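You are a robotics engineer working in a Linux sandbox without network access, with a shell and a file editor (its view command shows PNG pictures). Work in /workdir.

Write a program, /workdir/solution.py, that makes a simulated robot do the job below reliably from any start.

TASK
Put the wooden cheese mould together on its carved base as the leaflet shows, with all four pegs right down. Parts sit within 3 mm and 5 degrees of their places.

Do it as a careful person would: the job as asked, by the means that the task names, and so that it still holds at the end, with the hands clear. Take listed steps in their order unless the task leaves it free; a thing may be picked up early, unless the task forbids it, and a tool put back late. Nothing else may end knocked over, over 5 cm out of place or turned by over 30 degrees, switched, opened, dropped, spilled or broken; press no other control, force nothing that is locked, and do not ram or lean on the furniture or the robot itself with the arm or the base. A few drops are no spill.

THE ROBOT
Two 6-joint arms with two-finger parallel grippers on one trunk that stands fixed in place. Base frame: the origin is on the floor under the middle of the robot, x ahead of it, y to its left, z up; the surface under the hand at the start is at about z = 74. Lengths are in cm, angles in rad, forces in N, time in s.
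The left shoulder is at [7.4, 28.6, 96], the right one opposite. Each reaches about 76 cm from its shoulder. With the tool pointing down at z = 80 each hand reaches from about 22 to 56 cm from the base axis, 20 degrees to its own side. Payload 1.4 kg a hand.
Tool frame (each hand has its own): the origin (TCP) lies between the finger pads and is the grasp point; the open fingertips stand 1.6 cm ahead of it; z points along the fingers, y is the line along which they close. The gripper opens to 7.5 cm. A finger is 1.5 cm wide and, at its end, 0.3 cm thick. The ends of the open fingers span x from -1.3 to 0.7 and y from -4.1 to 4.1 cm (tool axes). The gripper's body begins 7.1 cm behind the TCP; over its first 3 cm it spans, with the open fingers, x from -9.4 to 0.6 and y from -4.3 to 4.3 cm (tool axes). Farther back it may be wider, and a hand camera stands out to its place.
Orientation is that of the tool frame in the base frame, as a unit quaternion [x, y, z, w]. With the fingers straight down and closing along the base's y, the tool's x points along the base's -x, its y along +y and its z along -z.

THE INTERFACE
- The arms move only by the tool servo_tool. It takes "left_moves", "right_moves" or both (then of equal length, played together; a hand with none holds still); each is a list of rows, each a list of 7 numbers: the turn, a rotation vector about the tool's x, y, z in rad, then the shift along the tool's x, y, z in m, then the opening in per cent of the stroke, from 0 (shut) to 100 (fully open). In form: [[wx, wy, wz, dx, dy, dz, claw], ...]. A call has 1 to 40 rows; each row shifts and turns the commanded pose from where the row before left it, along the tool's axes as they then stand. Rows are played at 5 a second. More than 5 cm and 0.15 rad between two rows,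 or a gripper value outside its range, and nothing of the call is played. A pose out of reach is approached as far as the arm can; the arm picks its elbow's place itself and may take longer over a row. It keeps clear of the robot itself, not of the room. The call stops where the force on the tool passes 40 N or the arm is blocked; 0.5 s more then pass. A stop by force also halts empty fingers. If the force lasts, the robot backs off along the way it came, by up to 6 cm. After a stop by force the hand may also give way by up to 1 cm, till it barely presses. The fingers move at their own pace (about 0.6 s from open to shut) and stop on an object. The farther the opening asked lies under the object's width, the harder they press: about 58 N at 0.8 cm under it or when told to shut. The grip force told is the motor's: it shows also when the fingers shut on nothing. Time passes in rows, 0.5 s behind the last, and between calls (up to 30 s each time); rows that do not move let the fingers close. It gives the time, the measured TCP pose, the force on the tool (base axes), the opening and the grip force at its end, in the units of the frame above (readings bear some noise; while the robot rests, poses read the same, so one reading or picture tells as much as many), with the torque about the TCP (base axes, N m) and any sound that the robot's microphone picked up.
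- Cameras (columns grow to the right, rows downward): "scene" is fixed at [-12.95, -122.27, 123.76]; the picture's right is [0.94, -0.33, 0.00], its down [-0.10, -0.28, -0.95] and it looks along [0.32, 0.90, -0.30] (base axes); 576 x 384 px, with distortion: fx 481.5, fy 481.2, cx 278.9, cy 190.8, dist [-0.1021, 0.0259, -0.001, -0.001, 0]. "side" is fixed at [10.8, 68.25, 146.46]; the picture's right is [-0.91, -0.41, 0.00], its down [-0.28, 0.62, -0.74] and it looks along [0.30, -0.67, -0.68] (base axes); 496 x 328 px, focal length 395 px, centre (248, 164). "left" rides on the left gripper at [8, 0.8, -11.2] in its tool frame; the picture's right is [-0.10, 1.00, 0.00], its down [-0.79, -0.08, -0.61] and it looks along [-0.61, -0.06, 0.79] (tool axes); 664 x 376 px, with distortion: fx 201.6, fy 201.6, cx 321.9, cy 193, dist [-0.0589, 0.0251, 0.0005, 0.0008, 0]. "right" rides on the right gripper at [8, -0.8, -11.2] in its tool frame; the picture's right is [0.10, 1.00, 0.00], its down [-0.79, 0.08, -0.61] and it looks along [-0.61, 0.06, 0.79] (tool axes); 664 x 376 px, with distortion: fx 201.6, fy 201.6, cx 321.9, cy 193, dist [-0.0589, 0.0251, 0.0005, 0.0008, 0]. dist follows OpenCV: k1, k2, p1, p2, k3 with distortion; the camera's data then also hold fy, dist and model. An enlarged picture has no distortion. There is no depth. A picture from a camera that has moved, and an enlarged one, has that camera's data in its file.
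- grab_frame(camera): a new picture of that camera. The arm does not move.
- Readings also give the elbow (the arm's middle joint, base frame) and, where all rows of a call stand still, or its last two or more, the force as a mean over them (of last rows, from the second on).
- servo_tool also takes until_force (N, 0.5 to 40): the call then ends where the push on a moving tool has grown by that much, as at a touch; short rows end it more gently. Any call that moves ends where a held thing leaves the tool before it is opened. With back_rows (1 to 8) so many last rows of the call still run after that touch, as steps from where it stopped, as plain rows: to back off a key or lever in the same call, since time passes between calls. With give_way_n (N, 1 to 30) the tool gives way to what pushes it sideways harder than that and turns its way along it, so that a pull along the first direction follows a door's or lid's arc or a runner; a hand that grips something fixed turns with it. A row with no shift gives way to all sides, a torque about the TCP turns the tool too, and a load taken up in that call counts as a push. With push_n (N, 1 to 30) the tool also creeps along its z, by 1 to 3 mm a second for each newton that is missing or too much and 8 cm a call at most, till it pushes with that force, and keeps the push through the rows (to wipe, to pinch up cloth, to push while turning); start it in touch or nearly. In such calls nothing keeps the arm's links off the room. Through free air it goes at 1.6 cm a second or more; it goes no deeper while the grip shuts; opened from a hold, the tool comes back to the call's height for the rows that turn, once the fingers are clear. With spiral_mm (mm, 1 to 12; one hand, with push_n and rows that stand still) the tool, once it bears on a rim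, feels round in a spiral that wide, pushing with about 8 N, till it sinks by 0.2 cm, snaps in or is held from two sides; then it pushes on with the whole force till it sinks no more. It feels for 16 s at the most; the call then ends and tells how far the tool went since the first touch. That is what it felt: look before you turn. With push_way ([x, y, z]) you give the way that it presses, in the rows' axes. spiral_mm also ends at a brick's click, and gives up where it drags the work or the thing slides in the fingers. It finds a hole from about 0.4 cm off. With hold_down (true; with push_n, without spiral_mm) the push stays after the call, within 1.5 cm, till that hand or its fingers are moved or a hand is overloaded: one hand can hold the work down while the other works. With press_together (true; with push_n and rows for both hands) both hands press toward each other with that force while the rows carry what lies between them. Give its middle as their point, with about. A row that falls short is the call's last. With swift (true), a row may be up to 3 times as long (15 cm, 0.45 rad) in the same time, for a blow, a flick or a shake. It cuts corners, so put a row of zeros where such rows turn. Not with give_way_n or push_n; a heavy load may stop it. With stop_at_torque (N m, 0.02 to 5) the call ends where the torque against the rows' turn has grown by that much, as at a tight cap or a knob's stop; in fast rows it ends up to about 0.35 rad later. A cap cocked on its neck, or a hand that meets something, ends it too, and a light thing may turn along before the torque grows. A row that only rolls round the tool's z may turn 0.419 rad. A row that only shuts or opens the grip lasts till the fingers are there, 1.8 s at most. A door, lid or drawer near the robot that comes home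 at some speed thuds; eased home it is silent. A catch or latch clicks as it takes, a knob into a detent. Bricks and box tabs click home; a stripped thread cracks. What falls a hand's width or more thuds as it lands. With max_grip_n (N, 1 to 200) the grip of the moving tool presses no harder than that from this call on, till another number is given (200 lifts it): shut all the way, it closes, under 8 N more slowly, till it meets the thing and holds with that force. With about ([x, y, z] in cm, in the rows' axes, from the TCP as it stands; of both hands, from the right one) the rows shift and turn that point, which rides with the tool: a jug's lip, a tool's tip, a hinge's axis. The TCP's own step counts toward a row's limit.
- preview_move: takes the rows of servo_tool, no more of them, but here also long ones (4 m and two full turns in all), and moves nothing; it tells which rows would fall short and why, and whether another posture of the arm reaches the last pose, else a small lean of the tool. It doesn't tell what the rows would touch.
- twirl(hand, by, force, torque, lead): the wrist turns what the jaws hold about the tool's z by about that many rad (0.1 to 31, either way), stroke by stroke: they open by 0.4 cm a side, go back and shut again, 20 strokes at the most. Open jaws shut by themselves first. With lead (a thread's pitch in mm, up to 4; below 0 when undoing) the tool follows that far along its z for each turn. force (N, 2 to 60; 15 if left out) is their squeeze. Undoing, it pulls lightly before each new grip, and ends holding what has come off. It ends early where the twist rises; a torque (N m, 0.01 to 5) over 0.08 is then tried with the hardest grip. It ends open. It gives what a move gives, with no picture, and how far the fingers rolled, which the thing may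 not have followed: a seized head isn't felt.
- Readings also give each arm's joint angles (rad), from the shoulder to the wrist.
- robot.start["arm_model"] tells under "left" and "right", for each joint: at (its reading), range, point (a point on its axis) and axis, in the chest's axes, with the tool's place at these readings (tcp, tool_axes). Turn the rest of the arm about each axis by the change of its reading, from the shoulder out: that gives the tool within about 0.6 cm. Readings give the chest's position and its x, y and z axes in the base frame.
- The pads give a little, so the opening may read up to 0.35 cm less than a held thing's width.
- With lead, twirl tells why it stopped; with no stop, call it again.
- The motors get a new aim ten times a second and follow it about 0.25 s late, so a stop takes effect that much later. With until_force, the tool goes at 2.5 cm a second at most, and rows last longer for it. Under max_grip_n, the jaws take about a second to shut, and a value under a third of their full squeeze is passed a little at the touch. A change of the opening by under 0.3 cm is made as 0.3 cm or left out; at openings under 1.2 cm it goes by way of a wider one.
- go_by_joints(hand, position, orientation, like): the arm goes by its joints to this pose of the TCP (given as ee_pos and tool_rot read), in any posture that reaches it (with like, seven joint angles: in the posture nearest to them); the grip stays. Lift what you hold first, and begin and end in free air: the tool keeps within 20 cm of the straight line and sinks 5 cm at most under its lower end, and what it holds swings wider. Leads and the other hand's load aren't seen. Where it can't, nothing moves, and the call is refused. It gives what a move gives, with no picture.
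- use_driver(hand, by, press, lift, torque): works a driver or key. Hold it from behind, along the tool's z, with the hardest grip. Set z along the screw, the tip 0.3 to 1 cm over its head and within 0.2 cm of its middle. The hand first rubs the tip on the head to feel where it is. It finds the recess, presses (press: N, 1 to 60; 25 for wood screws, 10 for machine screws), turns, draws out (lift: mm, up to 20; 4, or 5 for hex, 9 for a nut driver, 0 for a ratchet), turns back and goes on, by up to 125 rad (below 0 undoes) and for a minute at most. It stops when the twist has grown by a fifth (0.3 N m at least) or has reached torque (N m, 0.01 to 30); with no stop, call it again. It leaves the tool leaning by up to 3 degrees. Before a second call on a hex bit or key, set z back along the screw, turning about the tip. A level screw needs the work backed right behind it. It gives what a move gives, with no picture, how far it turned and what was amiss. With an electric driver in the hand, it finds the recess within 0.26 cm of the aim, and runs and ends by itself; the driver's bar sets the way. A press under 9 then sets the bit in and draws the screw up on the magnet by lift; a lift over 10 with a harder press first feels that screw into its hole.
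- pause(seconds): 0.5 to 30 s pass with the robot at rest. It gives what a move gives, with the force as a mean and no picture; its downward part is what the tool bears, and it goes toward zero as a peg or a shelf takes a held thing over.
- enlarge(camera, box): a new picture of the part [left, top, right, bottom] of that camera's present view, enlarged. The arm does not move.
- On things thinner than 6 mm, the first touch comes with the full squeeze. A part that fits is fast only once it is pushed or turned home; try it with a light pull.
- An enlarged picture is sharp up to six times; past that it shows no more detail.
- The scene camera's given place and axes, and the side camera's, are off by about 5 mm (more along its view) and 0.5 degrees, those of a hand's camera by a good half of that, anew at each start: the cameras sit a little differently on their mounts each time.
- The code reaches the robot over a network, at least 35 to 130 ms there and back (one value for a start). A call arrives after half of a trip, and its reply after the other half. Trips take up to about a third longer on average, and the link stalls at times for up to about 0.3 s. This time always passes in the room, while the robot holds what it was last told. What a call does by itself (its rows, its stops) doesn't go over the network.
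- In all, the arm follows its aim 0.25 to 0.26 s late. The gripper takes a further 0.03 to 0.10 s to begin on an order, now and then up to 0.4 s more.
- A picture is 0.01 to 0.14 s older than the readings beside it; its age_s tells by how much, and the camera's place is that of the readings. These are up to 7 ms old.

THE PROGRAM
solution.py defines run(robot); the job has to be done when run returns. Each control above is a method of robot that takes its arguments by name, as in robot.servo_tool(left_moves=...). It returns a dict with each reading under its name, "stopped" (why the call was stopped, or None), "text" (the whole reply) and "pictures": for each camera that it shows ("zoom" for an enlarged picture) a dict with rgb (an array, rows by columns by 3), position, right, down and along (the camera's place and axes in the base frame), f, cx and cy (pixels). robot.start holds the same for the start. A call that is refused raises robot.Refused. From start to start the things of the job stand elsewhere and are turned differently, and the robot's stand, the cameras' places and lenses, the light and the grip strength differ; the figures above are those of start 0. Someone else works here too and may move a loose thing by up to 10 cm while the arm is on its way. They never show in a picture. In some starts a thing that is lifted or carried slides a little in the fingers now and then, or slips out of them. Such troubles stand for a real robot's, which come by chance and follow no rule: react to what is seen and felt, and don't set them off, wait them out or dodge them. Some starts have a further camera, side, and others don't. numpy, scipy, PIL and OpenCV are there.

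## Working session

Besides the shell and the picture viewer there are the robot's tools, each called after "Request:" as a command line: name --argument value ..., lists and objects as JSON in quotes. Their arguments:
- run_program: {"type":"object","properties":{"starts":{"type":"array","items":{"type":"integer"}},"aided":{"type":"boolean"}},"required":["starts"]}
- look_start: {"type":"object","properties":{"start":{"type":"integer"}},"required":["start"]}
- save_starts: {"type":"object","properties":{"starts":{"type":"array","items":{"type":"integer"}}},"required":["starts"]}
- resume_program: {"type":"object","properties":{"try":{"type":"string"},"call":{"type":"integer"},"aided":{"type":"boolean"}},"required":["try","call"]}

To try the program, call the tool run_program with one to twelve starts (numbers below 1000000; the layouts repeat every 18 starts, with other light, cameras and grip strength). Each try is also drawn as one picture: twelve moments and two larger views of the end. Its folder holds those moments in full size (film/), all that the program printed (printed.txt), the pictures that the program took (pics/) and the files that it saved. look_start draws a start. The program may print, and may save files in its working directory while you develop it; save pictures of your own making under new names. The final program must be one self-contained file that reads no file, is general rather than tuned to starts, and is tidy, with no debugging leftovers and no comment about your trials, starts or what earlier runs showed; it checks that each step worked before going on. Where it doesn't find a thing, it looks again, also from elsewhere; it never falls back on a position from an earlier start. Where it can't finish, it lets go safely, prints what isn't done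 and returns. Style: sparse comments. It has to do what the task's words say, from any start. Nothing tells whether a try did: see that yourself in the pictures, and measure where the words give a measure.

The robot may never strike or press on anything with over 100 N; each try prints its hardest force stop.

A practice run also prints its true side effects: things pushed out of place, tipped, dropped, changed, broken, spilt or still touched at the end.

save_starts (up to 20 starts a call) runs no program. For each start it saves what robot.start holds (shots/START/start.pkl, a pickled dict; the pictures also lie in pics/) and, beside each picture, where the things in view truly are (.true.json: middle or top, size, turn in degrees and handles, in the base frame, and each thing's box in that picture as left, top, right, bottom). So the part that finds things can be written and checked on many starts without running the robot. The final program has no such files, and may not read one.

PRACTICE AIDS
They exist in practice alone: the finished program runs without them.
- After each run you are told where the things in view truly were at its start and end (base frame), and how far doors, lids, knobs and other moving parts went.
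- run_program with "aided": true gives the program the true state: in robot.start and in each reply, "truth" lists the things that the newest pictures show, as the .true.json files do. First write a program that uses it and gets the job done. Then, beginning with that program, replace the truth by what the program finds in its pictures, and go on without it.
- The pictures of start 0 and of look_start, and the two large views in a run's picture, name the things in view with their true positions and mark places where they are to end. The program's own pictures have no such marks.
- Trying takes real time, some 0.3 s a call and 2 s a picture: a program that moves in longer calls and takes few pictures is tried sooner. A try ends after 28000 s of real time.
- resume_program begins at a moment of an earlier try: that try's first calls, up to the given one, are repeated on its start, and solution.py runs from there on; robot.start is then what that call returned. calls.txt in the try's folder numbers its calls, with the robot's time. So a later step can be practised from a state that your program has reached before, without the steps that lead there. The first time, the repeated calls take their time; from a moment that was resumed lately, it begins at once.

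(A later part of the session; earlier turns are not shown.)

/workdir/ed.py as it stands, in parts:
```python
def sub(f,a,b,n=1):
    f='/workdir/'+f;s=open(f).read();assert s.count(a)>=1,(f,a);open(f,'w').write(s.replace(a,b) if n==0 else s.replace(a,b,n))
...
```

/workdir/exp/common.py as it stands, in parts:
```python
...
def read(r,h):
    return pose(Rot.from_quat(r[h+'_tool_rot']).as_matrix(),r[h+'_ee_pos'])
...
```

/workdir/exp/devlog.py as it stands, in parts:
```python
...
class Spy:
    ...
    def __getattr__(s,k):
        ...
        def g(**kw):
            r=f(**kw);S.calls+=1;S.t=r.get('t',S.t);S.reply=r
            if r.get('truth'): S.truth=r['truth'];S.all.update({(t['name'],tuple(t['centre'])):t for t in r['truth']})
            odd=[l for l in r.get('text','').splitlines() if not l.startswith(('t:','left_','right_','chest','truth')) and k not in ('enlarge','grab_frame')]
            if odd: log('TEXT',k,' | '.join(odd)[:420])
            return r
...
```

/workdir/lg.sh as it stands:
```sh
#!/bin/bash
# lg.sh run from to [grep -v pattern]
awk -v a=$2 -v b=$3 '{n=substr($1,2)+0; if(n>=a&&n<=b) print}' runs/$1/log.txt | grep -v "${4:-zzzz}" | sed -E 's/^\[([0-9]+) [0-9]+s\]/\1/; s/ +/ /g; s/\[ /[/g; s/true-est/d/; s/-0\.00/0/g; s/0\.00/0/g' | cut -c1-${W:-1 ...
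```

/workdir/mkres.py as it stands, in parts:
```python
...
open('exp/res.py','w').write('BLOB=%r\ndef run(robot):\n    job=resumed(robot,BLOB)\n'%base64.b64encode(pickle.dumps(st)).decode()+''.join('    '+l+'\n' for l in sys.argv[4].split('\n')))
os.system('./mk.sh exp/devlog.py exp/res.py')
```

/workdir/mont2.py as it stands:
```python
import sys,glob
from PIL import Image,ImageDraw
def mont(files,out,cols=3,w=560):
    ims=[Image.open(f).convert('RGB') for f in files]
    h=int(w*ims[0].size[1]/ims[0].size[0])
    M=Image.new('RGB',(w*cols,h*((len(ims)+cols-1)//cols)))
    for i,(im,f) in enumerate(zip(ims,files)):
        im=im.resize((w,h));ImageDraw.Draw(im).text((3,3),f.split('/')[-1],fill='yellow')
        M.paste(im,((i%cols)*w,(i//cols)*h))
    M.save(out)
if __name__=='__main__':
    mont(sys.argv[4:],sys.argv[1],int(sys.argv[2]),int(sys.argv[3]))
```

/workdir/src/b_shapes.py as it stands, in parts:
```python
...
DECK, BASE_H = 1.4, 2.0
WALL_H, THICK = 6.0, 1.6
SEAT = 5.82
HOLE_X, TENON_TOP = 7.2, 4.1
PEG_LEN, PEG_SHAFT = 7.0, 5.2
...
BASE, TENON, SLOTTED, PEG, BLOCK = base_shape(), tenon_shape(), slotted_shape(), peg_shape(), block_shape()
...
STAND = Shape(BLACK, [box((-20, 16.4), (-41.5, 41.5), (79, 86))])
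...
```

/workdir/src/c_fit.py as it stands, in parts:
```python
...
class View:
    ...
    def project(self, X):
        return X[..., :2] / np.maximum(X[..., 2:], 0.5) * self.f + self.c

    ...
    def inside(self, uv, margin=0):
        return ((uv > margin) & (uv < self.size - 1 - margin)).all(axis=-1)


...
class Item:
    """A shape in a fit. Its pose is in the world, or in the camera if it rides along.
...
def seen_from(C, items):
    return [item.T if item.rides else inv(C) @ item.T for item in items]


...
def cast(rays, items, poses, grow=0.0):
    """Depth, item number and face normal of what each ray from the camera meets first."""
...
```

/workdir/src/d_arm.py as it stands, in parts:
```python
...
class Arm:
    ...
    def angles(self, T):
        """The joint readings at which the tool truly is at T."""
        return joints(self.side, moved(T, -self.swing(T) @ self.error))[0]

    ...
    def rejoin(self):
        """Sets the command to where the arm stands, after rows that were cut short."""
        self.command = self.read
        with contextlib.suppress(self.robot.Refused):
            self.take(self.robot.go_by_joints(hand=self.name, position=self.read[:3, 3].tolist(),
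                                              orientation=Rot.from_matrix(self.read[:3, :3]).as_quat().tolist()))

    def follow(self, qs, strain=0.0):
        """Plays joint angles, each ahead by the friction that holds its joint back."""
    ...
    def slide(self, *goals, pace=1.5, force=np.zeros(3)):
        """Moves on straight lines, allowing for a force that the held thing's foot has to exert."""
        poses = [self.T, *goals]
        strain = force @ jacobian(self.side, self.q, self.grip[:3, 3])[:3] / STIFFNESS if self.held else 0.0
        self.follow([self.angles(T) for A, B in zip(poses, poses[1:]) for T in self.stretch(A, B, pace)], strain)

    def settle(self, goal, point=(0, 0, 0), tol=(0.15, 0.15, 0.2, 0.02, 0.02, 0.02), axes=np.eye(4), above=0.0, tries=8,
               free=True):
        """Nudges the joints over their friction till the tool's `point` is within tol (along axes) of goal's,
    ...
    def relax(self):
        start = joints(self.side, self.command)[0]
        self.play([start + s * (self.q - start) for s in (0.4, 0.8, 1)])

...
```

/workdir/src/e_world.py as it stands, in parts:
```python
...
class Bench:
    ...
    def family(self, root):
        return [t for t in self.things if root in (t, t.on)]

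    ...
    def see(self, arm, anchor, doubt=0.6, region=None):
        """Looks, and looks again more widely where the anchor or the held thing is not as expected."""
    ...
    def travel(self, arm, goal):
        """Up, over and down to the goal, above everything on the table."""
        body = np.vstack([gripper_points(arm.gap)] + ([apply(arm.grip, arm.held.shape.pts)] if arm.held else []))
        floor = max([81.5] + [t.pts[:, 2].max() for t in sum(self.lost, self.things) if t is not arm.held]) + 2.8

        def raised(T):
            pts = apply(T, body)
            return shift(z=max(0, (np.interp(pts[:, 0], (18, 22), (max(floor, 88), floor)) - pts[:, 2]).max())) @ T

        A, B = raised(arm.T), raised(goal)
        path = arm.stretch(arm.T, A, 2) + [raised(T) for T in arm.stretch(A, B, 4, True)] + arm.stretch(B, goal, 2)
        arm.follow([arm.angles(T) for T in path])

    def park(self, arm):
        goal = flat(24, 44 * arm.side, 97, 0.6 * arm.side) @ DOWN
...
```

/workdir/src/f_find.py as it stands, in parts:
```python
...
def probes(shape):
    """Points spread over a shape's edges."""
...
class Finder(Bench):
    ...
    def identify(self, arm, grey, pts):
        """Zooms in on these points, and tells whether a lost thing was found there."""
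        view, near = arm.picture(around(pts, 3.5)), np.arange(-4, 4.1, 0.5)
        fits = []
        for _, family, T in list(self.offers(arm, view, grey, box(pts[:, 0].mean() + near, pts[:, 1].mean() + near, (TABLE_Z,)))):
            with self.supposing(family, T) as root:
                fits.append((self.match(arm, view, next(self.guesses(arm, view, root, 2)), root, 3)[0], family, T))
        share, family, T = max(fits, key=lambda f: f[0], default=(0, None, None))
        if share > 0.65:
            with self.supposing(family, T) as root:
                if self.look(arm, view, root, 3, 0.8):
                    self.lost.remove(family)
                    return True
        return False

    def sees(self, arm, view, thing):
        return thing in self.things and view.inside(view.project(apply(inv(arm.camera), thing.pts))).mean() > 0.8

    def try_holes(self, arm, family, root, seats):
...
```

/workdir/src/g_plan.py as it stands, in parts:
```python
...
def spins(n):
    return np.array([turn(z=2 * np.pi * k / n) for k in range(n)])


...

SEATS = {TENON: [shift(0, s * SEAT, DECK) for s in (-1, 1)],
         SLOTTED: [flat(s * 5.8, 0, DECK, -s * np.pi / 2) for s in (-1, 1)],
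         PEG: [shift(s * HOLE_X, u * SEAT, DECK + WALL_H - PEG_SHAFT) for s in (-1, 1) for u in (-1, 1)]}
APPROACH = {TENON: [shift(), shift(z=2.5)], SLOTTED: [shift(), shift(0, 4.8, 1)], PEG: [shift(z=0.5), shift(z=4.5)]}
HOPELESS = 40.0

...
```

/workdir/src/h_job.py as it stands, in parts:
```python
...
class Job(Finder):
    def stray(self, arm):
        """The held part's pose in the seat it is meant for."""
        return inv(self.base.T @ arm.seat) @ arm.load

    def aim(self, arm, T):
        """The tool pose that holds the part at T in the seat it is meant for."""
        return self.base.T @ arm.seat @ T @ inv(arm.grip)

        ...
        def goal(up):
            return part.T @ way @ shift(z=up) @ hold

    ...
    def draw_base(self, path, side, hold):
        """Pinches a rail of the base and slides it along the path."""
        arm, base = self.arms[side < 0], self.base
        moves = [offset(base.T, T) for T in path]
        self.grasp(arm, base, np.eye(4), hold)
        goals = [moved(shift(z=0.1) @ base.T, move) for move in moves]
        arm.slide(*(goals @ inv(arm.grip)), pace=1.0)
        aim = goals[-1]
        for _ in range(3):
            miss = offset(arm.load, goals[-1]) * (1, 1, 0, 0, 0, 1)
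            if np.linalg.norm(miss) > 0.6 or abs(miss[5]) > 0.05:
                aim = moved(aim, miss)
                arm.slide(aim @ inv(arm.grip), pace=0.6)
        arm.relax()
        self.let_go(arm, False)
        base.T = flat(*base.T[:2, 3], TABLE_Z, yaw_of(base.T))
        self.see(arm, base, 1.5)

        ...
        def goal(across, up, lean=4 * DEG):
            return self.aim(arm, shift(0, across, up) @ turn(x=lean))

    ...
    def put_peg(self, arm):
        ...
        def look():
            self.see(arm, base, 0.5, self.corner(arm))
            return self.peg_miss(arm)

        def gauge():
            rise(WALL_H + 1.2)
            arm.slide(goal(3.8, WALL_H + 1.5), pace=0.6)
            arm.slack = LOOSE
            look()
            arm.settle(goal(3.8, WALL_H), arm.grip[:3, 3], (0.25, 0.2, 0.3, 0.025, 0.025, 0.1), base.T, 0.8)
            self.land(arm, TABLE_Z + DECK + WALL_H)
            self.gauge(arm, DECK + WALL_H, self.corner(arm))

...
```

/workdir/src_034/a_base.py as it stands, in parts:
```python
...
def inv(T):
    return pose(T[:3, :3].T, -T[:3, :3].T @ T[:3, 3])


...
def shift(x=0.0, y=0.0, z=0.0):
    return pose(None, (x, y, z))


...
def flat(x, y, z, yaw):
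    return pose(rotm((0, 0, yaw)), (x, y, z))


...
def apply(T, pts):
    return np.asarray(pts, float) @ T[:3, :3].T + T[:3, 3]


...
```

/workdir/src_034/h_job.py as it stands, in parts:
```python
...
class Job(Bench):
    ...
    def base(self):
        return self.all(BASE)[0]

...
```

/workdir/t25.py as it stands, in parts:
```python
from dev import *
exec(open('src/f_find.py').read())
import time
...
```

```bash
cd /workdir && W=160 ./lg.sh 039_start43 277 291 '\]        *\(peg\|tenon\|slott\)' | head -40; W=160 ./lg.sh 039_start43 720 767 '\]        *\(peg\|tenon\|slott\)' | head -110; ls runs/039_start43/fit{28,29,72,73,74}*
```

```text
277 >> survey
278 >> search
279 identify [39.00 7.00 75.60]
280 try base 0.84 [43.00 3.50 7.59]
280 try base 0.39 [36.00 5.00 7.59]
280 try slotted wall 0.61 [40.50 8.00 1.32]
280 try slotted wall lying 0.43 [42.93 9.50 1.32]
280 try peg block 0.14 [41.00 7.00 8.20]
280 look left base 0.84 [42.91 3.08 7.36] err [-0.01] [-0.12 -2.08] f 468 
282 >> search
284 look right base 0.80 [43.20 3.37 10.84] err [-0.05] [-1.84 2.10] f 395 
284 identify [54.00 -20 75.60]
285 try slotted wall 0.96 [53.00 -20 -51.18]
285 try slotted wall lying 0.37 [56.84 -17.62 -51.18]
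285 try peg block 0.61 [53.50 -19.50 128.20]
285 look right slotted wall 0.96 [53.07 -20.51 -51.17] err [-0.07] [-1.84 2.39] f 744 
287 >> search
289 look left base 0.82 [42.76 2.37 7.37] err [-0.03] [0.13 -1.96] f 484 
289 identify [17.00 -11.00 75.60]
290 try peg block 0.86 [16.50 -13.50 90.70]
290 look left peg block 0.89 [18.54 -14.54 87.48] err [-1.49] [0.94 -5.18] f 680 
290 FOUND base [42.76 2.37 75.00] d [0.74 0.73 0] yaw 3
290 FOUND slotted wall [53.07 -20.51 77.00] d [-0.07 -0.39 0] yaw -1
290 FOUND peg block [18.54 -14.54 75.60] d [9.76 18.34 0] yaw -1
290 >> inspect
720 look left base 0.85 [43.57 2.94 7.99] err [0.13] [-0.17 -0.61] f 350 
720 look left base 0.85 [43.57 2.94 7.98] err [0.13] [-0.16 -0.62] f 350 ASKEW
720 faults ['t0.5', 't0.3', 's0.6', 's0.4']
720 MOVE peg [27.74 6.05] seat [7.20 -5.82] risk 2.7 left skew 0 hold [-0.40 0 6.92] tilt 35 yaw -82
721 claw 2.9 2.94
723 look left peg block 0.19 [27.50 4.07 83.16] err [0.13] [-0.16 -0.62] f 408 FAILED 
724 look left peg block 0.34 [27.50 4.07 83.16] err [0.13] [-0.16 -0.62] f 385 FAILED 
724 TROUBLE the peg block is not where it was
724 >> back_off
726 slide miss [0.07 -0.10 -0.04] [0.01 0.06 0.05] F [-0.7, -0.6, -0.5]
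726 >> back_off
727 >> survey
728 >> search
729 identify [42.00 3.00 75.45]
730 try base 0.87 [42.50 3.00 7.98]
730 try peg block 0.20 [41.50 7.00 8.16]
730 try peg block 0.31 [38.00 -1.00 98.16]
730 look left base 0.87 [42.92 3.00 7.78] err [0.09] [-0.07 -2.10] f 395 
732 >> search
734 look right base 0.91 [43.16 3.22 11.28] err [0.38] [-2.31 2.62] f 385 
736 >> search
738 look left base 0.89 [42.84 2.43 7.90] err [0.16] [0.25 -1.67] f 478 
738 identify [17.00 -11.00 75.60]
739 try peg block 0.70 [17.50 -7.00 90.66]
739 try peg block 0.87 [16.50 -14.00 90.66]
739 look left peg block 0.86 [19.13 -12.96 87.98] err [0.25] [1.23 -5.39] f 663 
739 FOUND base [42.84 2.43 75.00] d [0.56 0.57 0] yaw 2
739 FOUND peg block [19.13 -12.96 75.60] d [3.37 15.86 0] yaw 39
739 >> inspect
741 look left base 0.86 [43.61 2.91 7.76] err [0.05] [0.30 -0.69] f 354 
741 look left base 0.87 [43.57 2.91 7.83] err [0.05] [0.22 -0.57] f 354 ASKEW
741 faults ['t0.2', 't0.3', 's0.7', 's0.3']
741 MOVE peg [19.20 -10.97] seat [7.20 -5.82] risk 4.9 left skew 0 hold [-0.40 0 6.92] tilt 35 yaw -82
743 look left peg block 0.27 [19.13 -12.96 87.98] err [0.05] [0.22 -0.57] f 428 FAILED 
744 look left peg block 0.31 [19.13 -12.96 87.98] err [0.05] [0.22 -0.57] f 314 FAILED 
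744 TROUBLE the peg block is not where it was
744 >> back_off
746 slide miss [-0.11 0.24 0.18] [0.57 0.26 0.10] F [0.4, -0.1, -0.6]
746 >> back_off
747 >> survey
748 >> search
749 identify [42.00 3.00 75.45]
750 try base 0.88 [42.00 3.50 7.83]
750 try peg block 0.18 [43.00 7.00 20.48]
750 try peg block 0.15 [38.00 2.00 125.48]
750 try peg block 0.14 [46.00 -1.00 50.48]
750 look left base 0.88 [42.89 2.97 7.67] err [0.08] [-0.09 -2.00] f 397 
752 >> search
754 look right base 0.92 [43.20 3.18 11.07] err [0.45] [-2.45 2.66] f 377 
756 >> search
758 look left base 0.88 [42.81 2.39 7.80] err [0.10] [0.23 -1.86] f 481 
758 identify [17.00 -10 75.60]
759 try peg block 0.56 [17.50 -13.00 87.98]
759 try peg block 0.56 [17.50 -6.00 87.98]
759 identify [18.00 -2.00 75.60]
760 try peg block 0.39 [18.00 -2.50 87.98]
760 identify [18.00 54.00 75.60]
763 >> search
765 look right base 0.92 [43.10 3.89 11.23] err [0.16] [-1.99 2.33] f 536 
765 identify [22.00 4.00 75.60]
766 try peg block 0.90 [22.50 4.00 117.98]
766 look right peg block 0.89 [21.44 3.13 127.90] err [-0.26] [-1.76 3.53] f 498 
766 FOUND base [43.10 3.89 75.00] d [0.40 -0.79 0] yaw -1
766 FOUND peg block [21.44 3.13 75.60] d [1.06 -0.23 0] yaw -1
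766 >> inspect
runs/039_start43/fit280.jpg
runs/039_start43/fit284.jpg
runs/039_start43/fit285.jpg
runs/039_start43/fit289.jpg
runs/039_start43/fit290.jpg
runs/039_start43/fit292.jpg
runs/039_start43/fit297.jpg
runs/039_start43/fit298.jpg
runs/039_start43/fit720.jpg
runs/039_start43/fit723.jpg
runs/039_start43/fit724.jpg
runs/039_start43/fit730.jpg
runs/039_start43/fit734.jpg
runs/039_start43/fit738.jpg
runs/039_start43/fit739.jpg
runs/039_start43/fit741.jpg
runs/039_start43/fit743.jpg
runs/039_start43/fit744.jpg
```

```bash
cd /workdir && cd runs/039_start43 && python3 ../../mont2.py /tmp/m.jpg 2 640 fit290.jpg fit739.jpg fit723.jpg fit766.jpg && cd ../.. && grep -n "block" runs/039_start43/printed.txt | head; tail -12 runs/039_start43/printed.txt | cut -c1-600
```

```text
4:Starting over from what is there: the peg block is not where it was
5:Starting over from what is there: the peg block is not where it was
Starting over from what is there: a slotted wall does not go over the tenons
Starting over from what is there: the base is not where it was
Starting over from what is there: a slotted wall is not in its place
Starting over from what is there: the peg block is not where it was
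Starting over from what is there: the peg block is not where it was
[] ['mend tenon', 'mend tenon', 'mend tenon', 'mend tenon', 'mend tenon', 'mend tenon', 'mend tenon', 'mend tenon', 'mend tenon', 'mend tenon', 'mend slott', 'mend slott', 'mend slott', 'mend peg', 'mend peg', 'mend slott'] 1248 p0.13 p0.17 p0.21 p0.21 s0.01 s0.09 t0.11 t0.16
```

View /tmp/m.jpg

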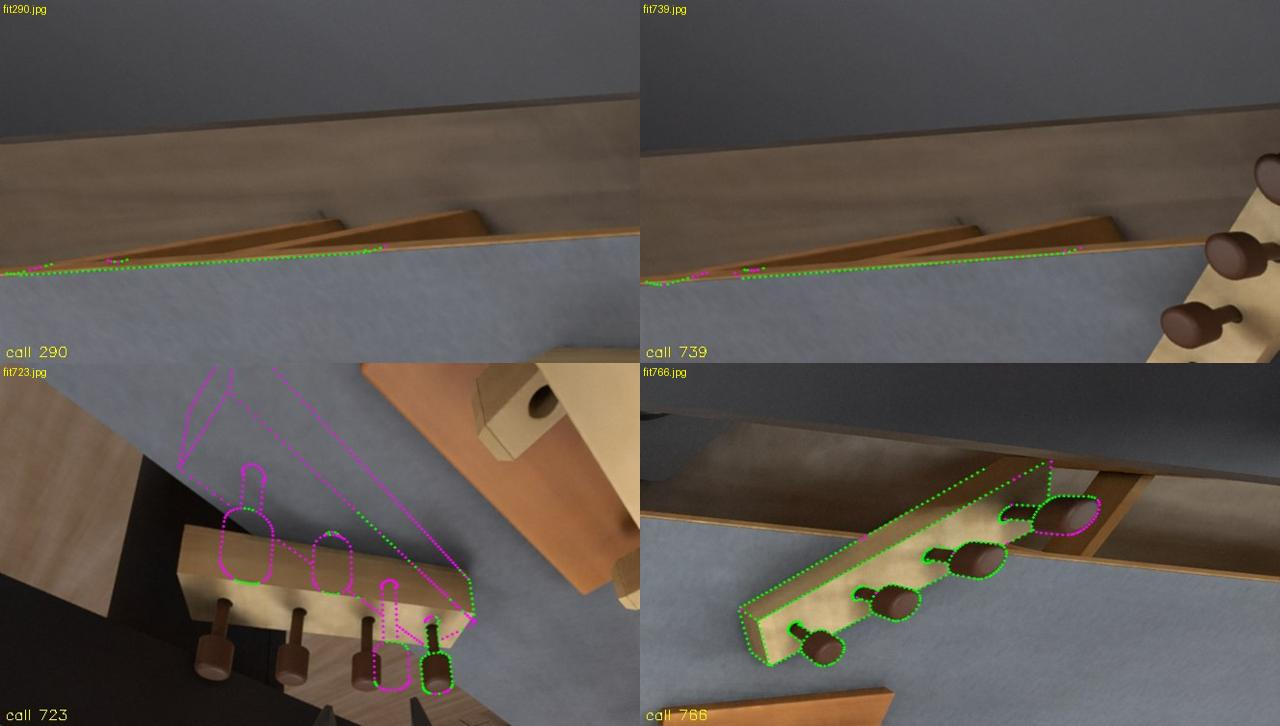

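```bash
cd /workdir && W=160 ./lg.sh 039_start43 643 720 '\]        *\(peg\|tenon\|slott\)' | head -120; ls runs/039_start43/film
```

```text
643 look left base 0.84 [43.52 3.04 7.58] err [0.08] [0.10 -0.60] f 362 
643 look left base 0.85 [43.51 3.05 7.59] err [0.09] [0.16 -0.52] f 362 ASKEW
643 faults ['t2.0', 't4.2', 's0.7']
643 MOVE slotted wall [53.07 -20.48] seat [-5.80 0] risk 0.0 right skew 0 hold [-0.12 0 4.99] tilt 10 yaw 98
646 look right slotted wall 0.98 [53.19 -20.90 -51.29] err [-0.50] [-2.84 2.28] f 315 
647 slide miss [0.17 0.16 0.12] [0.23 -0.07 0.09] F [0.8, 0.5, 0.6]
648 look right slotted wall 0.96 [52.95 -20.70 -50.91] err [-1.07] [-3.19 2.92] f 307 
651 settle True 3 [0.01 -0.06 0.20] [-0.20 0.69 0.06]
652 slide miss [0.49 -0.06 0.23] [-0.02 -0.45 0.04] F [-0.7, -1.1, -0.3]
654 settle True 2 [0.22 -0.08 0.21] [0.03 0.21 0.11]
655 claw 0 1.56
656 slide miss [0.61 0.11 1.11] [0.20 -1.27 0.02] F [1.6, 0.6, -1.0]
656 >> put_slotted
659 look right base 0.87 [42.93 4.54 11.24] err [-0.42] [-2.17 2.99] f 243 
659 HELD slott 0.97 [-13.22 -0.87 7.52 1.10 -1.46 86.56] d [0.01 0.02 -0.22] grip [-0.18 0.04 5.26]
660 slide miss [-0.07 0.72 -1.12] [1.52 1.07 0.34] F [0.1, -1.0, 6.1]
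661 look right base 0.91 [42.82 4.64 11.51] err [-0.39] [-2.57 2.74] f 277 
661 HELD slott 0.88 [-12.15 -0.70 3.49 -0.95 -2.54 89.25] d [0.03 0.34 0.02] grip [-0.08 0.05 5.34]
669 settle False 8 [0.16 0.41 -1.30] [-0.28 2.30 0.62]
670 sink 1.60 [0.01 0.06 -0.10] F [-1.0, 1.4, 7.4]
671 press 3 moved [0.02 -0.01 -0.03] F [0.3, 2.2, 11.5]
673 look right base 0.93 [42.86 4.55 11.45] err [-0.49] [-2.43 2.41] f 271 
673 HELD slott 0.94 [-12.02 0.16 2.48 -2.57 -4.61 89.79] d [-0.04 -0.01 0.13] grip [-0.07 0.02 5.47]
673 >> gauge
674 claw 2.3 2.34
675 claw 0 1.53
676 look right base 0.93 [42.85 4.59 11.46] err [-0.52] [-2.37 2.34] f 265 
676 HELD slott 0.27 [-11.90 0.17 2.47 -2.86 -4.70 89.69] d [0 0.27 -1.06] grip [-0.07 0.02 5.47]
677 look right base 0.93 [42.85 4.59 11.45] err [-0.51] [-2.32 2.30] f 257 
677 HELD slott 0.82 [-11.83 0.57 1.84 -2.89 -4.79 90.03] d [-0.06 -0.12 -0.43] grip [-0.42 0.06 6.13]
677 look right base 0.93 [42.85 4.60 11.47] err [-0.50] [-2.31 2.35] f 257 
677 HELD slott 0.66 [-11.84 0.66 1.42 -2.91 0.02 90.03] d [-0.06 -0.46 -0.01] grip [-1.02 0.03 6.52]
677 >> push_home
680 settle False 3 [-0.06 -0.14 0.04] [-0.27 2.25 0.35]
681 look right base 0.94 [42.84 4.51 11.47] err [-0.49] [-2.49 2.42] f 277 
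681 HELD slott 0.71 [-11.75 0.17 1.36 -2.32 0.36 89.64] d [-0.07 -0.52 0.04] grip [-1.02 0.03 6.52]
684 settle False 3 [0 -0.17 0.01] [-0.26 2.13 0.02]
685 look right base 0.92 [42.89 4.53 11.54] err [-0.54] [-2.69 2.54] f 277 
685 HELD slott 0.72 [-11.76 0.11 1.34 -2.17 0.41 89.90] d [-0.08 -0.56 0.06] grip [-1.02 0.03 6.52]
688 settle False 3 [0.03 -0.15 0.04] [-0.02 2.26 0.17]
689 look right base 0.93 [42.89 4.51 11.46] err [-0.56] [-2.69 2.57] f 277 
689 HELD slott 0.73 [-11.77 0.11 1.34 -2.19 0.44 89.90] d [-0.07 -0.56 0.06] grip [-1.02 0.03 6.52]
690 slide miss [0.53 0.20 0.08] [0.52 -1.32 1.02] F [-0.3, 0.0, 3.1]
691 look right base 0.91 [43.13 4.28 11.22] err [-0.53] [-2.63 2.59] f 278 
691 HELD slott 0.67 [-11.57 0.10 1.35 1.45 0.22 89.22] d [-0.05 -0.52 0.05] grip [-1.02 0.03 6.52]
692 slide miss [-0.16 -0.17 -0.05] [-0.69 0.48 0.80] F [-1.4, 0.0, 2.7]
693 look right base 0.92 [43.20 4.25 11.37] err [-0.53] [-2.36 2.43] f 278 
693 HELD slott 0.62 [-10.09 0.29 1.46 -0.56 -0.90 89.05] d [0.02 -0.50 0.04] grip [-1.02 0.03 6.52]
694 look right base 0.91 [43.21 4.24 11.38] err [-0.52] [-2.41 2.49] f 270 
694 HELD slott 0.94 [-10.10 -0.12 1.44 -0.53 -0.45 88.57] d [0.03 -0.10 0.06] grip [-0.64 0.03 6.54]
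695 settle True 1 [0.22 0.04 -0.06] [-0.66 -0.04 0.62]
696 look right base 0.91 [43.05 4.33 11.51] err [-0.53] [-2.73 2.57] f 280 
696 HELD slott 0.95 [-10.21 -0.13 1.39 -0.20 -0.23 89.20] d [0.02 -0.09 0.11] grip [-0.65 0.02 6.60]
697 settle True 1 [0.08 0.04 0.01] [-0.29 0.03 0.38]
698 look right base 0.90 [42.99 4.44 11.58] err [-0.52] [-2.65 2.55] f 281 
698 HELD slott 0.99 [-10.26 -0.14 1.37 -0.04 -0.32 89.53] d [-0.03 -0.06 0.13] grip [-0.65 0.02 6.62]
699 settle True 1 [0.04 0.06 0.03] [-0.33 -0.01 0.34]
700 look right base 0.90 [42.92 4.52 11.66] err [-0.53] [-2.57 2.49] f 281 
700 HELD slott 0.99 [-10.27 -0.14 1.36 -0.05 -0.40 89.57] d [-0.02 -0.05 0.14] grip [-0.65 0.02 6.63]
700 >> gauge
701 claw 2.3 2.31
702 claw 0 1.51
703 look right base 0.90 [42.93 4.51 11.62] err [-0.53] [-2.51 2.49] f 281 
703 HELD slott 0.97 [-10.28 -0.13 1.37 -0.01 -0.45 89.57] d [-0.02 -0.06 0.03] grip [-0.65 0.02 6.63]
703 look right base 0.90 [42.93 4.51 11.62] err [-0.53] [-2.51 2.49] f 281 
703 HELD slott 0.99 [-10.27 -0.15 1.40 0.10 0.04 89.43] d [-0.03 -0.07 0] grip [-0.69 0.04 6.59]
704 slide miss [0.28 0.27 0.03] [0.70 -0.91 0.24] F [-0.9, 0.0, 3.9]
705 look right base 0.92 [43.13 4.35 11.48] err [-0.49] [-2.41 2.49] f 281 
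705 HELD slott 0.99 [-10.10 -0.11 1.40 1.09 0.42 89.91] d [-0.04 -0.07 0] grip [-0.69 0.04 6.59]
706 slide miss [0.31 0.21 -0.02] [0.59 -0.73 0.31] F [-1.3, -0.2, 4.0]
707 look right base 0.92 [43.22 4.22 11.26] err [-0.51] [-2.31 2.47] f 281 
707 HELD slott 1.00 [-10.05 -0.10 1.39 0.88 0.34 89.90] d [0.04 0.01 0.01] grip [-0.69 0.04 6.59]
708 slide miss [-0.98 -0.21 -0.04] [-0.47 2.17 0.45] F [-0.3, 0.8, 1.4]
709 look right base 0.93 [43.17 4.26 11.42] err [-0.50] [-2.60 2.68] f 281 
709 HELD slott 0.98 [-8.24 -0.09 1.45 -2.23 0.31 89.39] d [0 -0.08 -0.04] grip [-0.69 0.04 6.59]
710 slide miss [0.47 0.28 0.02] [0.27 -0.92 0.86] F [-1.9, -1.2, 3.4]
712 look right base 0.92 [43.14 4.21 11.32] err [-0.42] [-2.20 2.92] f 282 
712 HELD slott 0.95 [-6.45 -0.04 1.50 1.55 -0.23 89.28] d [-0.05 -0.04 -0.10] grip [-0.69 0.04 6.59]
713 slide miss [-0.12 0.05 -0.08] [-0.17 0 0.27] F [-1.6, -0.3, 1.5]
715 look right base 0.90 [43.18 4.18 11.26] err [-0.42] [-1.99 3.06] f 281 
715 HELD slott 0.91 [-5.76 0.08 1.50 0.34 -0.37 89.87] d [-0.06 -0.16 -0.10] grip [-0.69 0.04 6.59]
715 >> let_go
716 claw 3.2 3.2
717 slide miss [0.12 0.07 0.70] [0.40 -0.50 -0.01] F [0.0, 0.0, -0.7]
717 >> inspect
720 look left base 0.85 [43.57 2.94 7.99] err [0.13] [-0.17 -0.61] f 350 
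720 look left base 0.85 [43.57 2.94 7.98] err [0.13] [-0.16 -0.62] f 350 ASKEW
720 faults ['t0.5', 't0.3', 's0.6', 's0.4']
720 MOVE peg [27.74 6.05] seat [7.20 -5.82] risk 2.7 left skew 0 hold [-0.40 0 6.92] tilt 35 yaw -82
00_0s.png
01_51s.png
02_109s.png
03_180s.png
04_292s.png
05_452s.png
06_752s.png
07_927s.png
08_1146s.png
09_1412s.png
10_1739s.png
11_1968s.png
```

View /workdir/runs/039_start43/film.png

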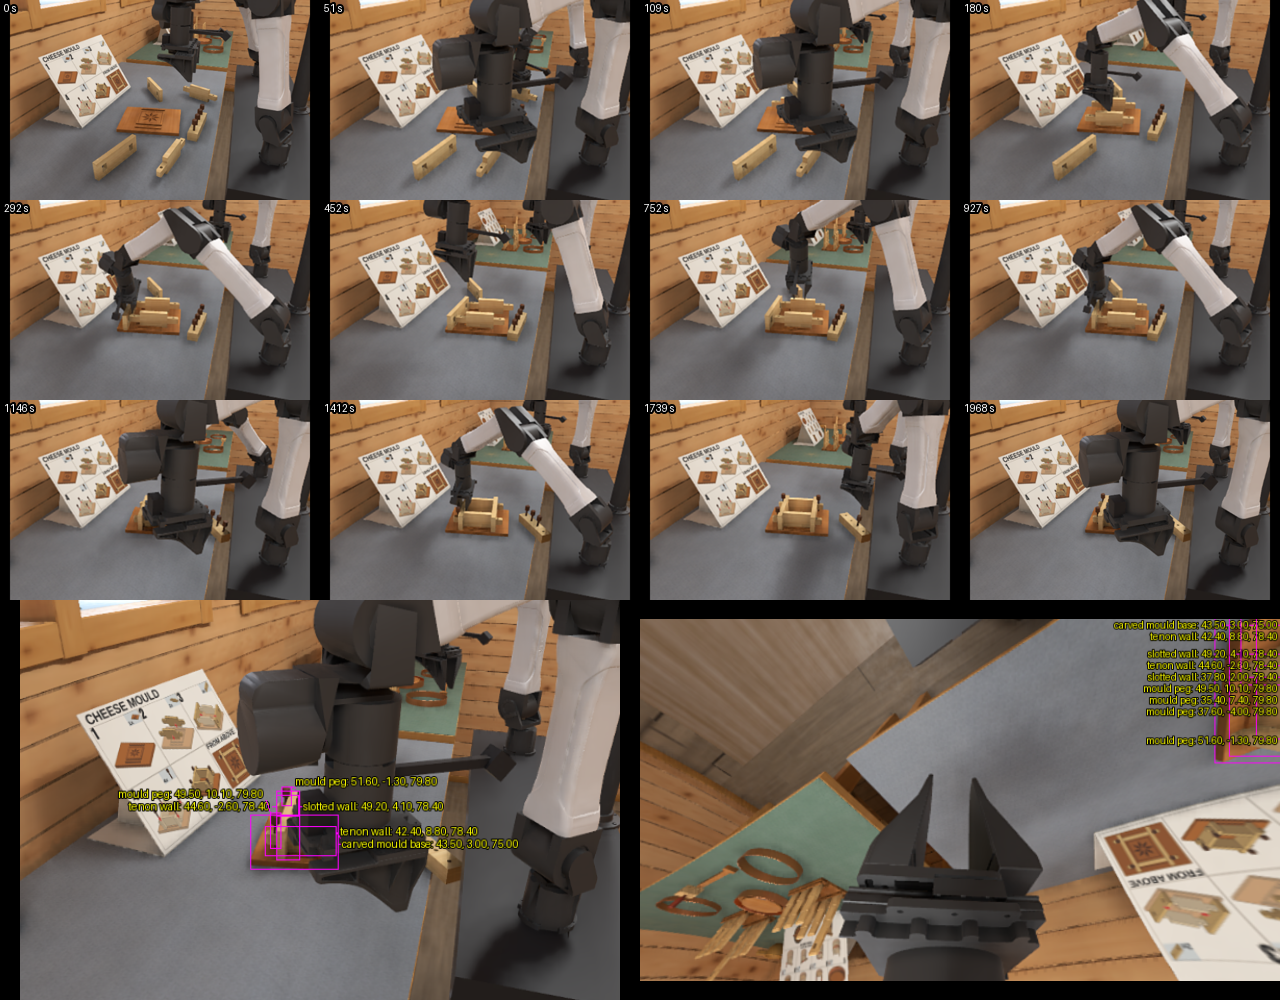

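```bash
cd /workdir && W=160 ./lg.sh 039_start43 390 448 '\]        *\(peg\|slott\)' | head -120
```

```text
390 look left base 0.84 [43.51 3.07 7.47] err [0.28] [0.59 -0.06] f 361 
390 tenon 0.85 [-0.43 5.85 1.54 0.59 0.17 0.34] d [0.01 -0.06 -0.14]
390 tenon 0.79 [-0.92 -5.81 1.40 0.79 -0.50 0.11] d [0.02 0.02 0]
390 look left base 0.84 [43.51 3.09 7.46] err [0.32] [0.73 0.05] f 361 ASKEW
390 tenon 0.85 [-0.43 5.87 1.60 0.55 0.18 0.35] d [0.01 -0.08 -0.20]
390 tenon 0.81 [-0.93 -5.81 1.40 0.17 -0.02 0.03] d [0.01 -0.01 0]
390 faults ['t1.1', 't2.3']
390 MEND tenon wall [0 -5.82] 2.33
393 look right base 0.94 [43.35 3.77 10.77] err [-0.41] [-1.87 2.41] f 313 
393 tenon 0.93 [-0.43 5.83 1.41 0.56 0.17 0.34] d [0.01 -0.04 -0.01]
393 tenon 0.99 [-0.92 -5.83 1.41 0.32 0.03 -0.10] d [-0.01 0.01 -0.01]
394 slide miss [0.14 0.02 -0.15] [0.18 0.12 0.09] F [-1.2, 0.2, -0.5]
395 look right base 0.95 [43.18 4.04 11.11] err [-0.46] [-1.74 2.15] f 308 
395 tenon 0.94 [-0.45 5.80 1.46 0.81 0.14 0.32] d [0.03 0 -0.06]
395 tenon 1.00 [-0.95 -5.84 1.43 1.17 0.04 -0.28] d [0.02 0.08 -0.03]
396 slide miss [0.13 0 -0.24] [0.10 0.20 0.12] F [-2.5, -1.3, -0.7]
397 settle True 1 [0.01 -0.11 -0.17] [-0.13 0.52 0.12]
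398 claw 0 1.53
399 look right base 0.94 [43.15 4.10 10.99] err [-0.53] [-1.68 2.37] f 284 
399 tenon 0.92 [-0.46 5.81 1.44 0.81 0.23 0.45] d [0.04 -0.01 -0.04]
399 tenon 0.98 [-0.93 -5.85 1.43 1.11 0.02 -0.35] d [0 0.08 -0.03]
399 >> right_tenon
401 look right base 0.92 [43.13 4.09 11.02] err [-0.53] [-1.61 2.35] f 283 
401 tenon 0.90 [-0.47 5.80 1.45 0.92 0.27 0.50] d [0.05 0 -0.05]
401 HELD tenon 0.98 [-0.92 -5.85 1.42 1.19 0.03 -0.30] d [-0.01 0.08 -0.02] grip [-0.04 0.06 5.11]
404 settle False 3 [0.81 0.29 0.01] [-1.09 -0.16 0.42]
406 look right base 0.93 [43.18 4.03 10.90] err [-0.50] [-1.58 2.31] f 283 
406 tenon 0.91 [-0.47 5.80 1.45 0.91 0.26 0.51] d [0.05 0 -0.05]
406 HELD tenon 0.98 [-0.91 -5.86 1.41 1.23 0.01 -0.30] d [-0.02 0.10 -0.01] grip [-0.04 0.06 5.11]
409 settle False 3 [0.78 0.26 -0.04] [-1.33 -0.15 0.43]
411 look right base 0.93 [43.20 4.02 10.92] err [-0.52] [-1.51 2.33] f 284 
411 tenon 0.93 [-0.47 5.80 1.45 0.93 0.27 0.54] d [0.05 0 -0.05]
411 HELD tenon 0.98 [-0.87 -5.86 1.42 1.39 0 -0.37] d [-0.05 0.10 -0.01] grip [-0.04 0.06 5.11]
414 settle False 3 [0.77 0.30 -0.01] [-1.33 -0.17 0.49]
414 >> let_go
415 claw 3.2 3.22
416 slide miss [0.25 0.07 0.68] [0.48 -0.70 -0.08] F [0.5, 0.3, -0.2]
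416 >> inspect
419 look left base 0.83 [43.53 3.13 7.58] err [0.23] [0.38 -0.09] f 362 
419 tenon 0.84 [-0.43 5.85 1.52 0.47 0.24 0.35] d [0.01 -0.06 -0.12]
419 tenon 0.78 [-0.90 -5.86 1.37 0.12 0.01 -0.29] d [-0.03 0.04 0.03]
419 look left base 0.83 [43.54 3.15 7.55] err [0.28] [0.53 -0.05] f 362 ASKEW
419 tenon 0.84 [-0.43 5.86 1.58 0.45 0.25 0.31] d [0.01 -0.08 -0.18]
419 tenon 0.80 [-0.89 -5.83 1.40 -0.03 -0.07 -0.20] d [-0.03 0 0]
419 faults ['t1.1', 't2.2']
419 MEND tenon wall [0 -5.82] 2.23
422 look right base 0.95 [43.35 3.76 10.76] err [-0.38] [-1.94 2.22] f 313 
422 tenon 0.93 [-0.44 5.82 1.43 0.54 0.10 0.29] d [0.02 -0.03 -0.03]
422 tenon 0.99 [-0.90 -5.84 1.42 0.23 -0.02 -0.43] d [-0.03 0.02 -0.02]
423 slide miss [0.11 0.05 0.14] [0.32 0.02 0.01] F [1.0, 0.8, 0.5]
424 look right base 0.95 [43.33 3.89 11.00] err [-0.44] [-1.87 2.16] f 306 
424 tenon 0.95 [-0.45 5.80 1.45 0.76 0.12 0.30] d [0.04 0 -0.05]
424 tenon 0.99 [-0.92 -5.84 1.40 0.80 0.03 -0.51] d [-0.01 0.05 0]
425 slide miss [0.13 0.13 0] [0.68 0.11 0.17] F [-0.7, -0.5, 0.6]
426 claw 0 1.53
427 look right base 0.94 [43.27 3.90 10.86] err [-0.45] [-1.81 2.43] f 279 
427 tenon 0.92 [-0.46 5.81 1.43 0.67 0.27 0.36] d [0.04 -0.02 -0.03]
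427 tenon 0.99 [-0.90 -5.87 1.37 1.07 0.21 -0.25] d [-0.03 0.10 0.03]
427 >> right_tenon
429 look right base 0.93 [43.22 3.94 10.89] err [-0.48] [-1.73 2.42] f 279 
429 tenon 0.93 [-0.46 5.81 1.43 0.73 0.33 0.44] d [0.03 -0.02 -0.03]
429 HELD tenon 0.99 [-0.90 -5.86 1.35 1.16 0.24 -0.21] d [-0.04 0.10 0.05] grip [-0.19 0.03 5.04]
432 settle False 3 [0.81 0.23 0.06] [-1.13 -0.35 0.25]
434 look right base 0.93 [43.22 3.98 10.88] err [-0.48] [-1.77 2.45] f 279 
434 tenon 0.92 [-0.46 5.81 1.43 0.75 0.33 0.47] d [0.03 -0.02 -0.03]
434 HELD tenon 0.98 [-0.89 -5.85 1.34 1.20 0.19 -0.18] d [-0.05 0.09 0.06] grip [-0.19 0.03 5.04]
437 settle False 3 [0.82 0.20 0.08] [-1.20 -0.38 0.22]
439 look right base 0.93 [43.20 4.00 10.89] err [-0.49] [-1.70 2.44] f 279 
439 tenon 0.91 [-0.46 5.81 1.43 0.77 0.34 0.50] d [0.04 -0.01 -0.03]
439 HELD tenon 0.99 [-0.85 -5.84 1.34 1.34 0.17 -0.18] d [0.02 0.07 0.06] grip [-0.19 0.03 5.04]
442 settle False 3 [0.80 0.16 0.05] [-1.26 -0.25 0.12]
442 >> let_go
443 claw 3.2 3.22
444 slide miss [0.21 0.15 0.94] [0.57 -0.91 0.02] F [3.1, 2.1, 0.1]
444 >> inspect
447 look left base 0.83 [43.52 3.13 7.58] err [0.27] [0.45 -0.05] f 361 
447 tenon 0.84 [-0.42 5.84 1.53 0.52 0.24 0.32] d [0 -0.06 -0.13]
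447 tenon 0.88 [-0.87 -5.81 1.39 0.27 0.04 -0.08] d [0.04 -0.02 0.01]
447 look left base 0.83 [43.55 3.14 7.53] err [0.32] [0.62 -0.06] f 361 ASKEW
447 tenon 0.84 [-0.43 5.87 1.60 0.47 0.17 0.35] d [0.01 -0.08 -0.20]
447 tenon 0.86 [-0.87 -5.81 1.42 0.03 -0.09 -0.08] d [0.04 -0.03 -0.02]
447 faults ['t1.1', 't2.2']
447 MEND tenon wall [0 -5.82] 2.17
```

```bash
cd /workdir && cp -r src src_039b && cat ed.py && python3 - <<'E'
from ed import sub
sub('src/e_world.py','''        return [t for t in self.things if root in (t, t.on)]''','''        return [root] + [t for t in self.things if t.on is root]''')
sub('src/e_world.py','''        arm.follow([arm.angles(T) for T in path])
''','''        arm.follow([arm.angles(T) for T in path])
        arm.rejoin()
''')
sub('src/d_arm.py','''"""Sets the command to where the arm stands, after rows that were cut short."""''','''"""Sets the command to where the arm stands: the robot may have cut rows short."""''')
sub('src/f_find.py','''                if self.look(arm, view, root, 3, 0.8):
''','''                if self.sees(arm, view, root, 0.5) and self.look(arm, view, root, 3, 0.8):
''')
sub('src/f_find.py','''    def sees(self, arm, view, thing):
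        return thing in self.things and view.inside(view.project(apply(inv(arm.camera), thing.pts))).mean() > 0.8
''','''    def sees(self, arm, view, thing, share=0.8):
        """Whether so much of the thing is in the view and not behind the robot's stand."""
        X, stand = apply(inv(arm.camera) @ thing.T, probes(thing.shape)), [Item(STAND, np.eye(4))]
        free = cast(X / X[:, 2:], stand, seen_from(arm.camera, stand))[0] > X[:, 2]
        return thing in self.things and (free & view.inside(view.project(X))).mean() > share
''')
sub('src/g_plan.py','''SEATS = {TENON: [shift(0, s * SEAT, DECK) for s in (-1, 1)],
         SLOTTED: [flat(s * 5.8, 0, DECK, -s * np.pi / 2) for s in (-1, 1)],
         PEG: [shift(s * HOLE_X, u * SEAT, DECK + WALL_H - PEG_SHAFT) for s in (-1, 1) for u in (-1, 1)]}
APPROACH = {TENON: [shift(), shift(z=2.5)], SLOTTED: [shift(), shift(0, 4.8, 1)], PEG: [shift(z=0.5), shift(z=4.5)]}
''','''# A wall's seat has its y pointing outward, a peg's its x.
SEATS = {TENON: [S @ shift(0, SEAT, DECK) for S in spins(2)],
         SLOTTED: [S @ flat(5.8, 0, DECK, -np.pi / 2) for S in spins(2)],
         PEG: [S @ shift(HOLE_X, u * SEAT, DECK + WALL_H - PEG_SHAFT) for S in spins(2) for u in (-1, 1)]}
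APPROACH = {TENON: [shift(), shift(z=2.5), shift(0, -2.8, 2.5)], SLOTTED: [shift(), shift(0, 4.8, 1), shift(0, 5.3, 3)],
            PEG: [shift(z=0.5), shift(z=4.5), shift(GAUGE_X - HOLE_X, 0, 7)]}
''')
sub('src/b_shapes.py','HOLE_X, TENON_TOP = 7.2, 4.1','HOLE_X, GAUGE_X, TENON_TOP = 7.2, 4.0, 4.1')
s=open('src/h_job.py').read().replace('goal(3.8,','goal(GAUGE_X,');open('src/h_job.py','w').write(s)
sub('src/h_job.py','''        for _ in range(3):
            arm.relax()
            self.see(arm, self.base)
            if abs(self.stray(arm)[0, 3]) > 0.15:
                arm.settle(self.aim(arm, np.eye(4)), arm.grip[:3, 3], (0.1, 0.3, 0.3, 0.03, 0.02, 0.03), self.base.T, tries=3, free=False)
            else:
                break
''','''        beyond = 0.0
        for left in range(5, -1, -1):
            arm.relax()
            self.see(arm, self.base)
            off = self.stray(arm)[0, 3]
            if abs(off) < 0.15 or not left:
                break
            beyond = beyond * (beyond * off < 0) - (left < 5) * np.clip(0.7 * off, -0.6, 0.6)
            arm.slide(self.aim(arm, shift(beyond)), pace=0.3)
''')
sub('exp/devlog.py',"if not l.startswith(('t:','left_','right_','chest','truth')) and k","if not l.startswith(('t:','left_','right_','chest','truth')) and 'joints allow' not in l and k")
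E
grep -h TEXT runs/042_start46/log.txt | cut -c1-300 | sort | uniq -c | sort -rn | head -8; cat pl.py; cat st.py
```

```text
def sub(f,a,b,n=1):
    f='/workdir/'+f;s=open(f).read();assert s.count(a)>=1,(f,a);open(f,'w').write(s.replace(a,b) if n==0 else s.replace(a,b,n))
def cut(f,a,b,new=''):
    f='/workdir/'+f;s=open(f).read();i=s.index(a);j=s.index(b,i) if b else len(s);open(f,'w').write(s[:i]+new+s[j:])
      1 [8 261s] TEXT servo_tool right joints allow a turn about the tool's z of: [0.873, -3.316]
      1 [6 259s] TEXT servo_tool right joints allow a turn about the tool's z of: [0.873, -3.316]
      1 [5 254s] TEXT servo_tool left joints allow a turn about the tool's z of: [2.094, -2.269]
      1 [17 273s] TEXT servo_tool right joints allow a turn about the tool's z of: [0.873, -3.316]
      1 [16 270s] TEXT servo_tool right joints allow a turn about the tool's z of: [0.873, -3.316]
      1 [15 269s] TEXT servo_tool right joints allow a turn about the tool's z of: [0.873, -3.316]
      1 [14 267s] TEXT servo_tool right joints allow a turn about the tool's z of: [0.873, -3.316]
      1 [13 265s] TEXT servo_tool right joints allow a turn about the tool's z of: [0.873, -3.316]
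import pickle,sys,numpy as np
np.set_printoptions(precision=2,suppress=True,linewidth=220,floatmode='fixed')
def plays(run):
    f=open(f'/workdir/runs/{run}/plays.pkl','rb');o=[]
    while True:
        try: o.append(pickle.load(f))
        except EOFError: return o
if __name__=='__main__':
    for c,name,fr,q0,c0,qs,q1,st,F,held in plays(sys.argv[1]):
        if int(sys.argv[2])<=c<=int(sys.argv[3]):
            d=np.degrees
            print(c,fr[-1][:5],'lead',d(qs[0]-q0)[:4] if fr[-1]!='follow' else d(qs[-2]-qs[-1])[:4],'end',d(qs[-1]-q0)[:4],'got',d(q1-q0)[:4],'F',np.array(F).round(0)[2])
import pickle,numpy as np,sys
np.set_printoptions(precision=2,suppress=True,linewidth=200)
f=open(f'runs/{sys.argv[1]}/states.pkl','rb');k=int(sys.argv[2]);lo,hi=map(int,sys.argv[3:5])
while True:
    try: tag,st=pickle.load(f)
    except EOFError: break
    if lo<=st['calls']<=hi:
        a=st['arms'][k];print(st['calls'],tag[0],'read',a['read'][:3,3],'cmd',a['command'][:3,3],'q',np.degrees(a['q']).round(1),'stick',np.degrees(a['stick']).ravel().round(1))
```

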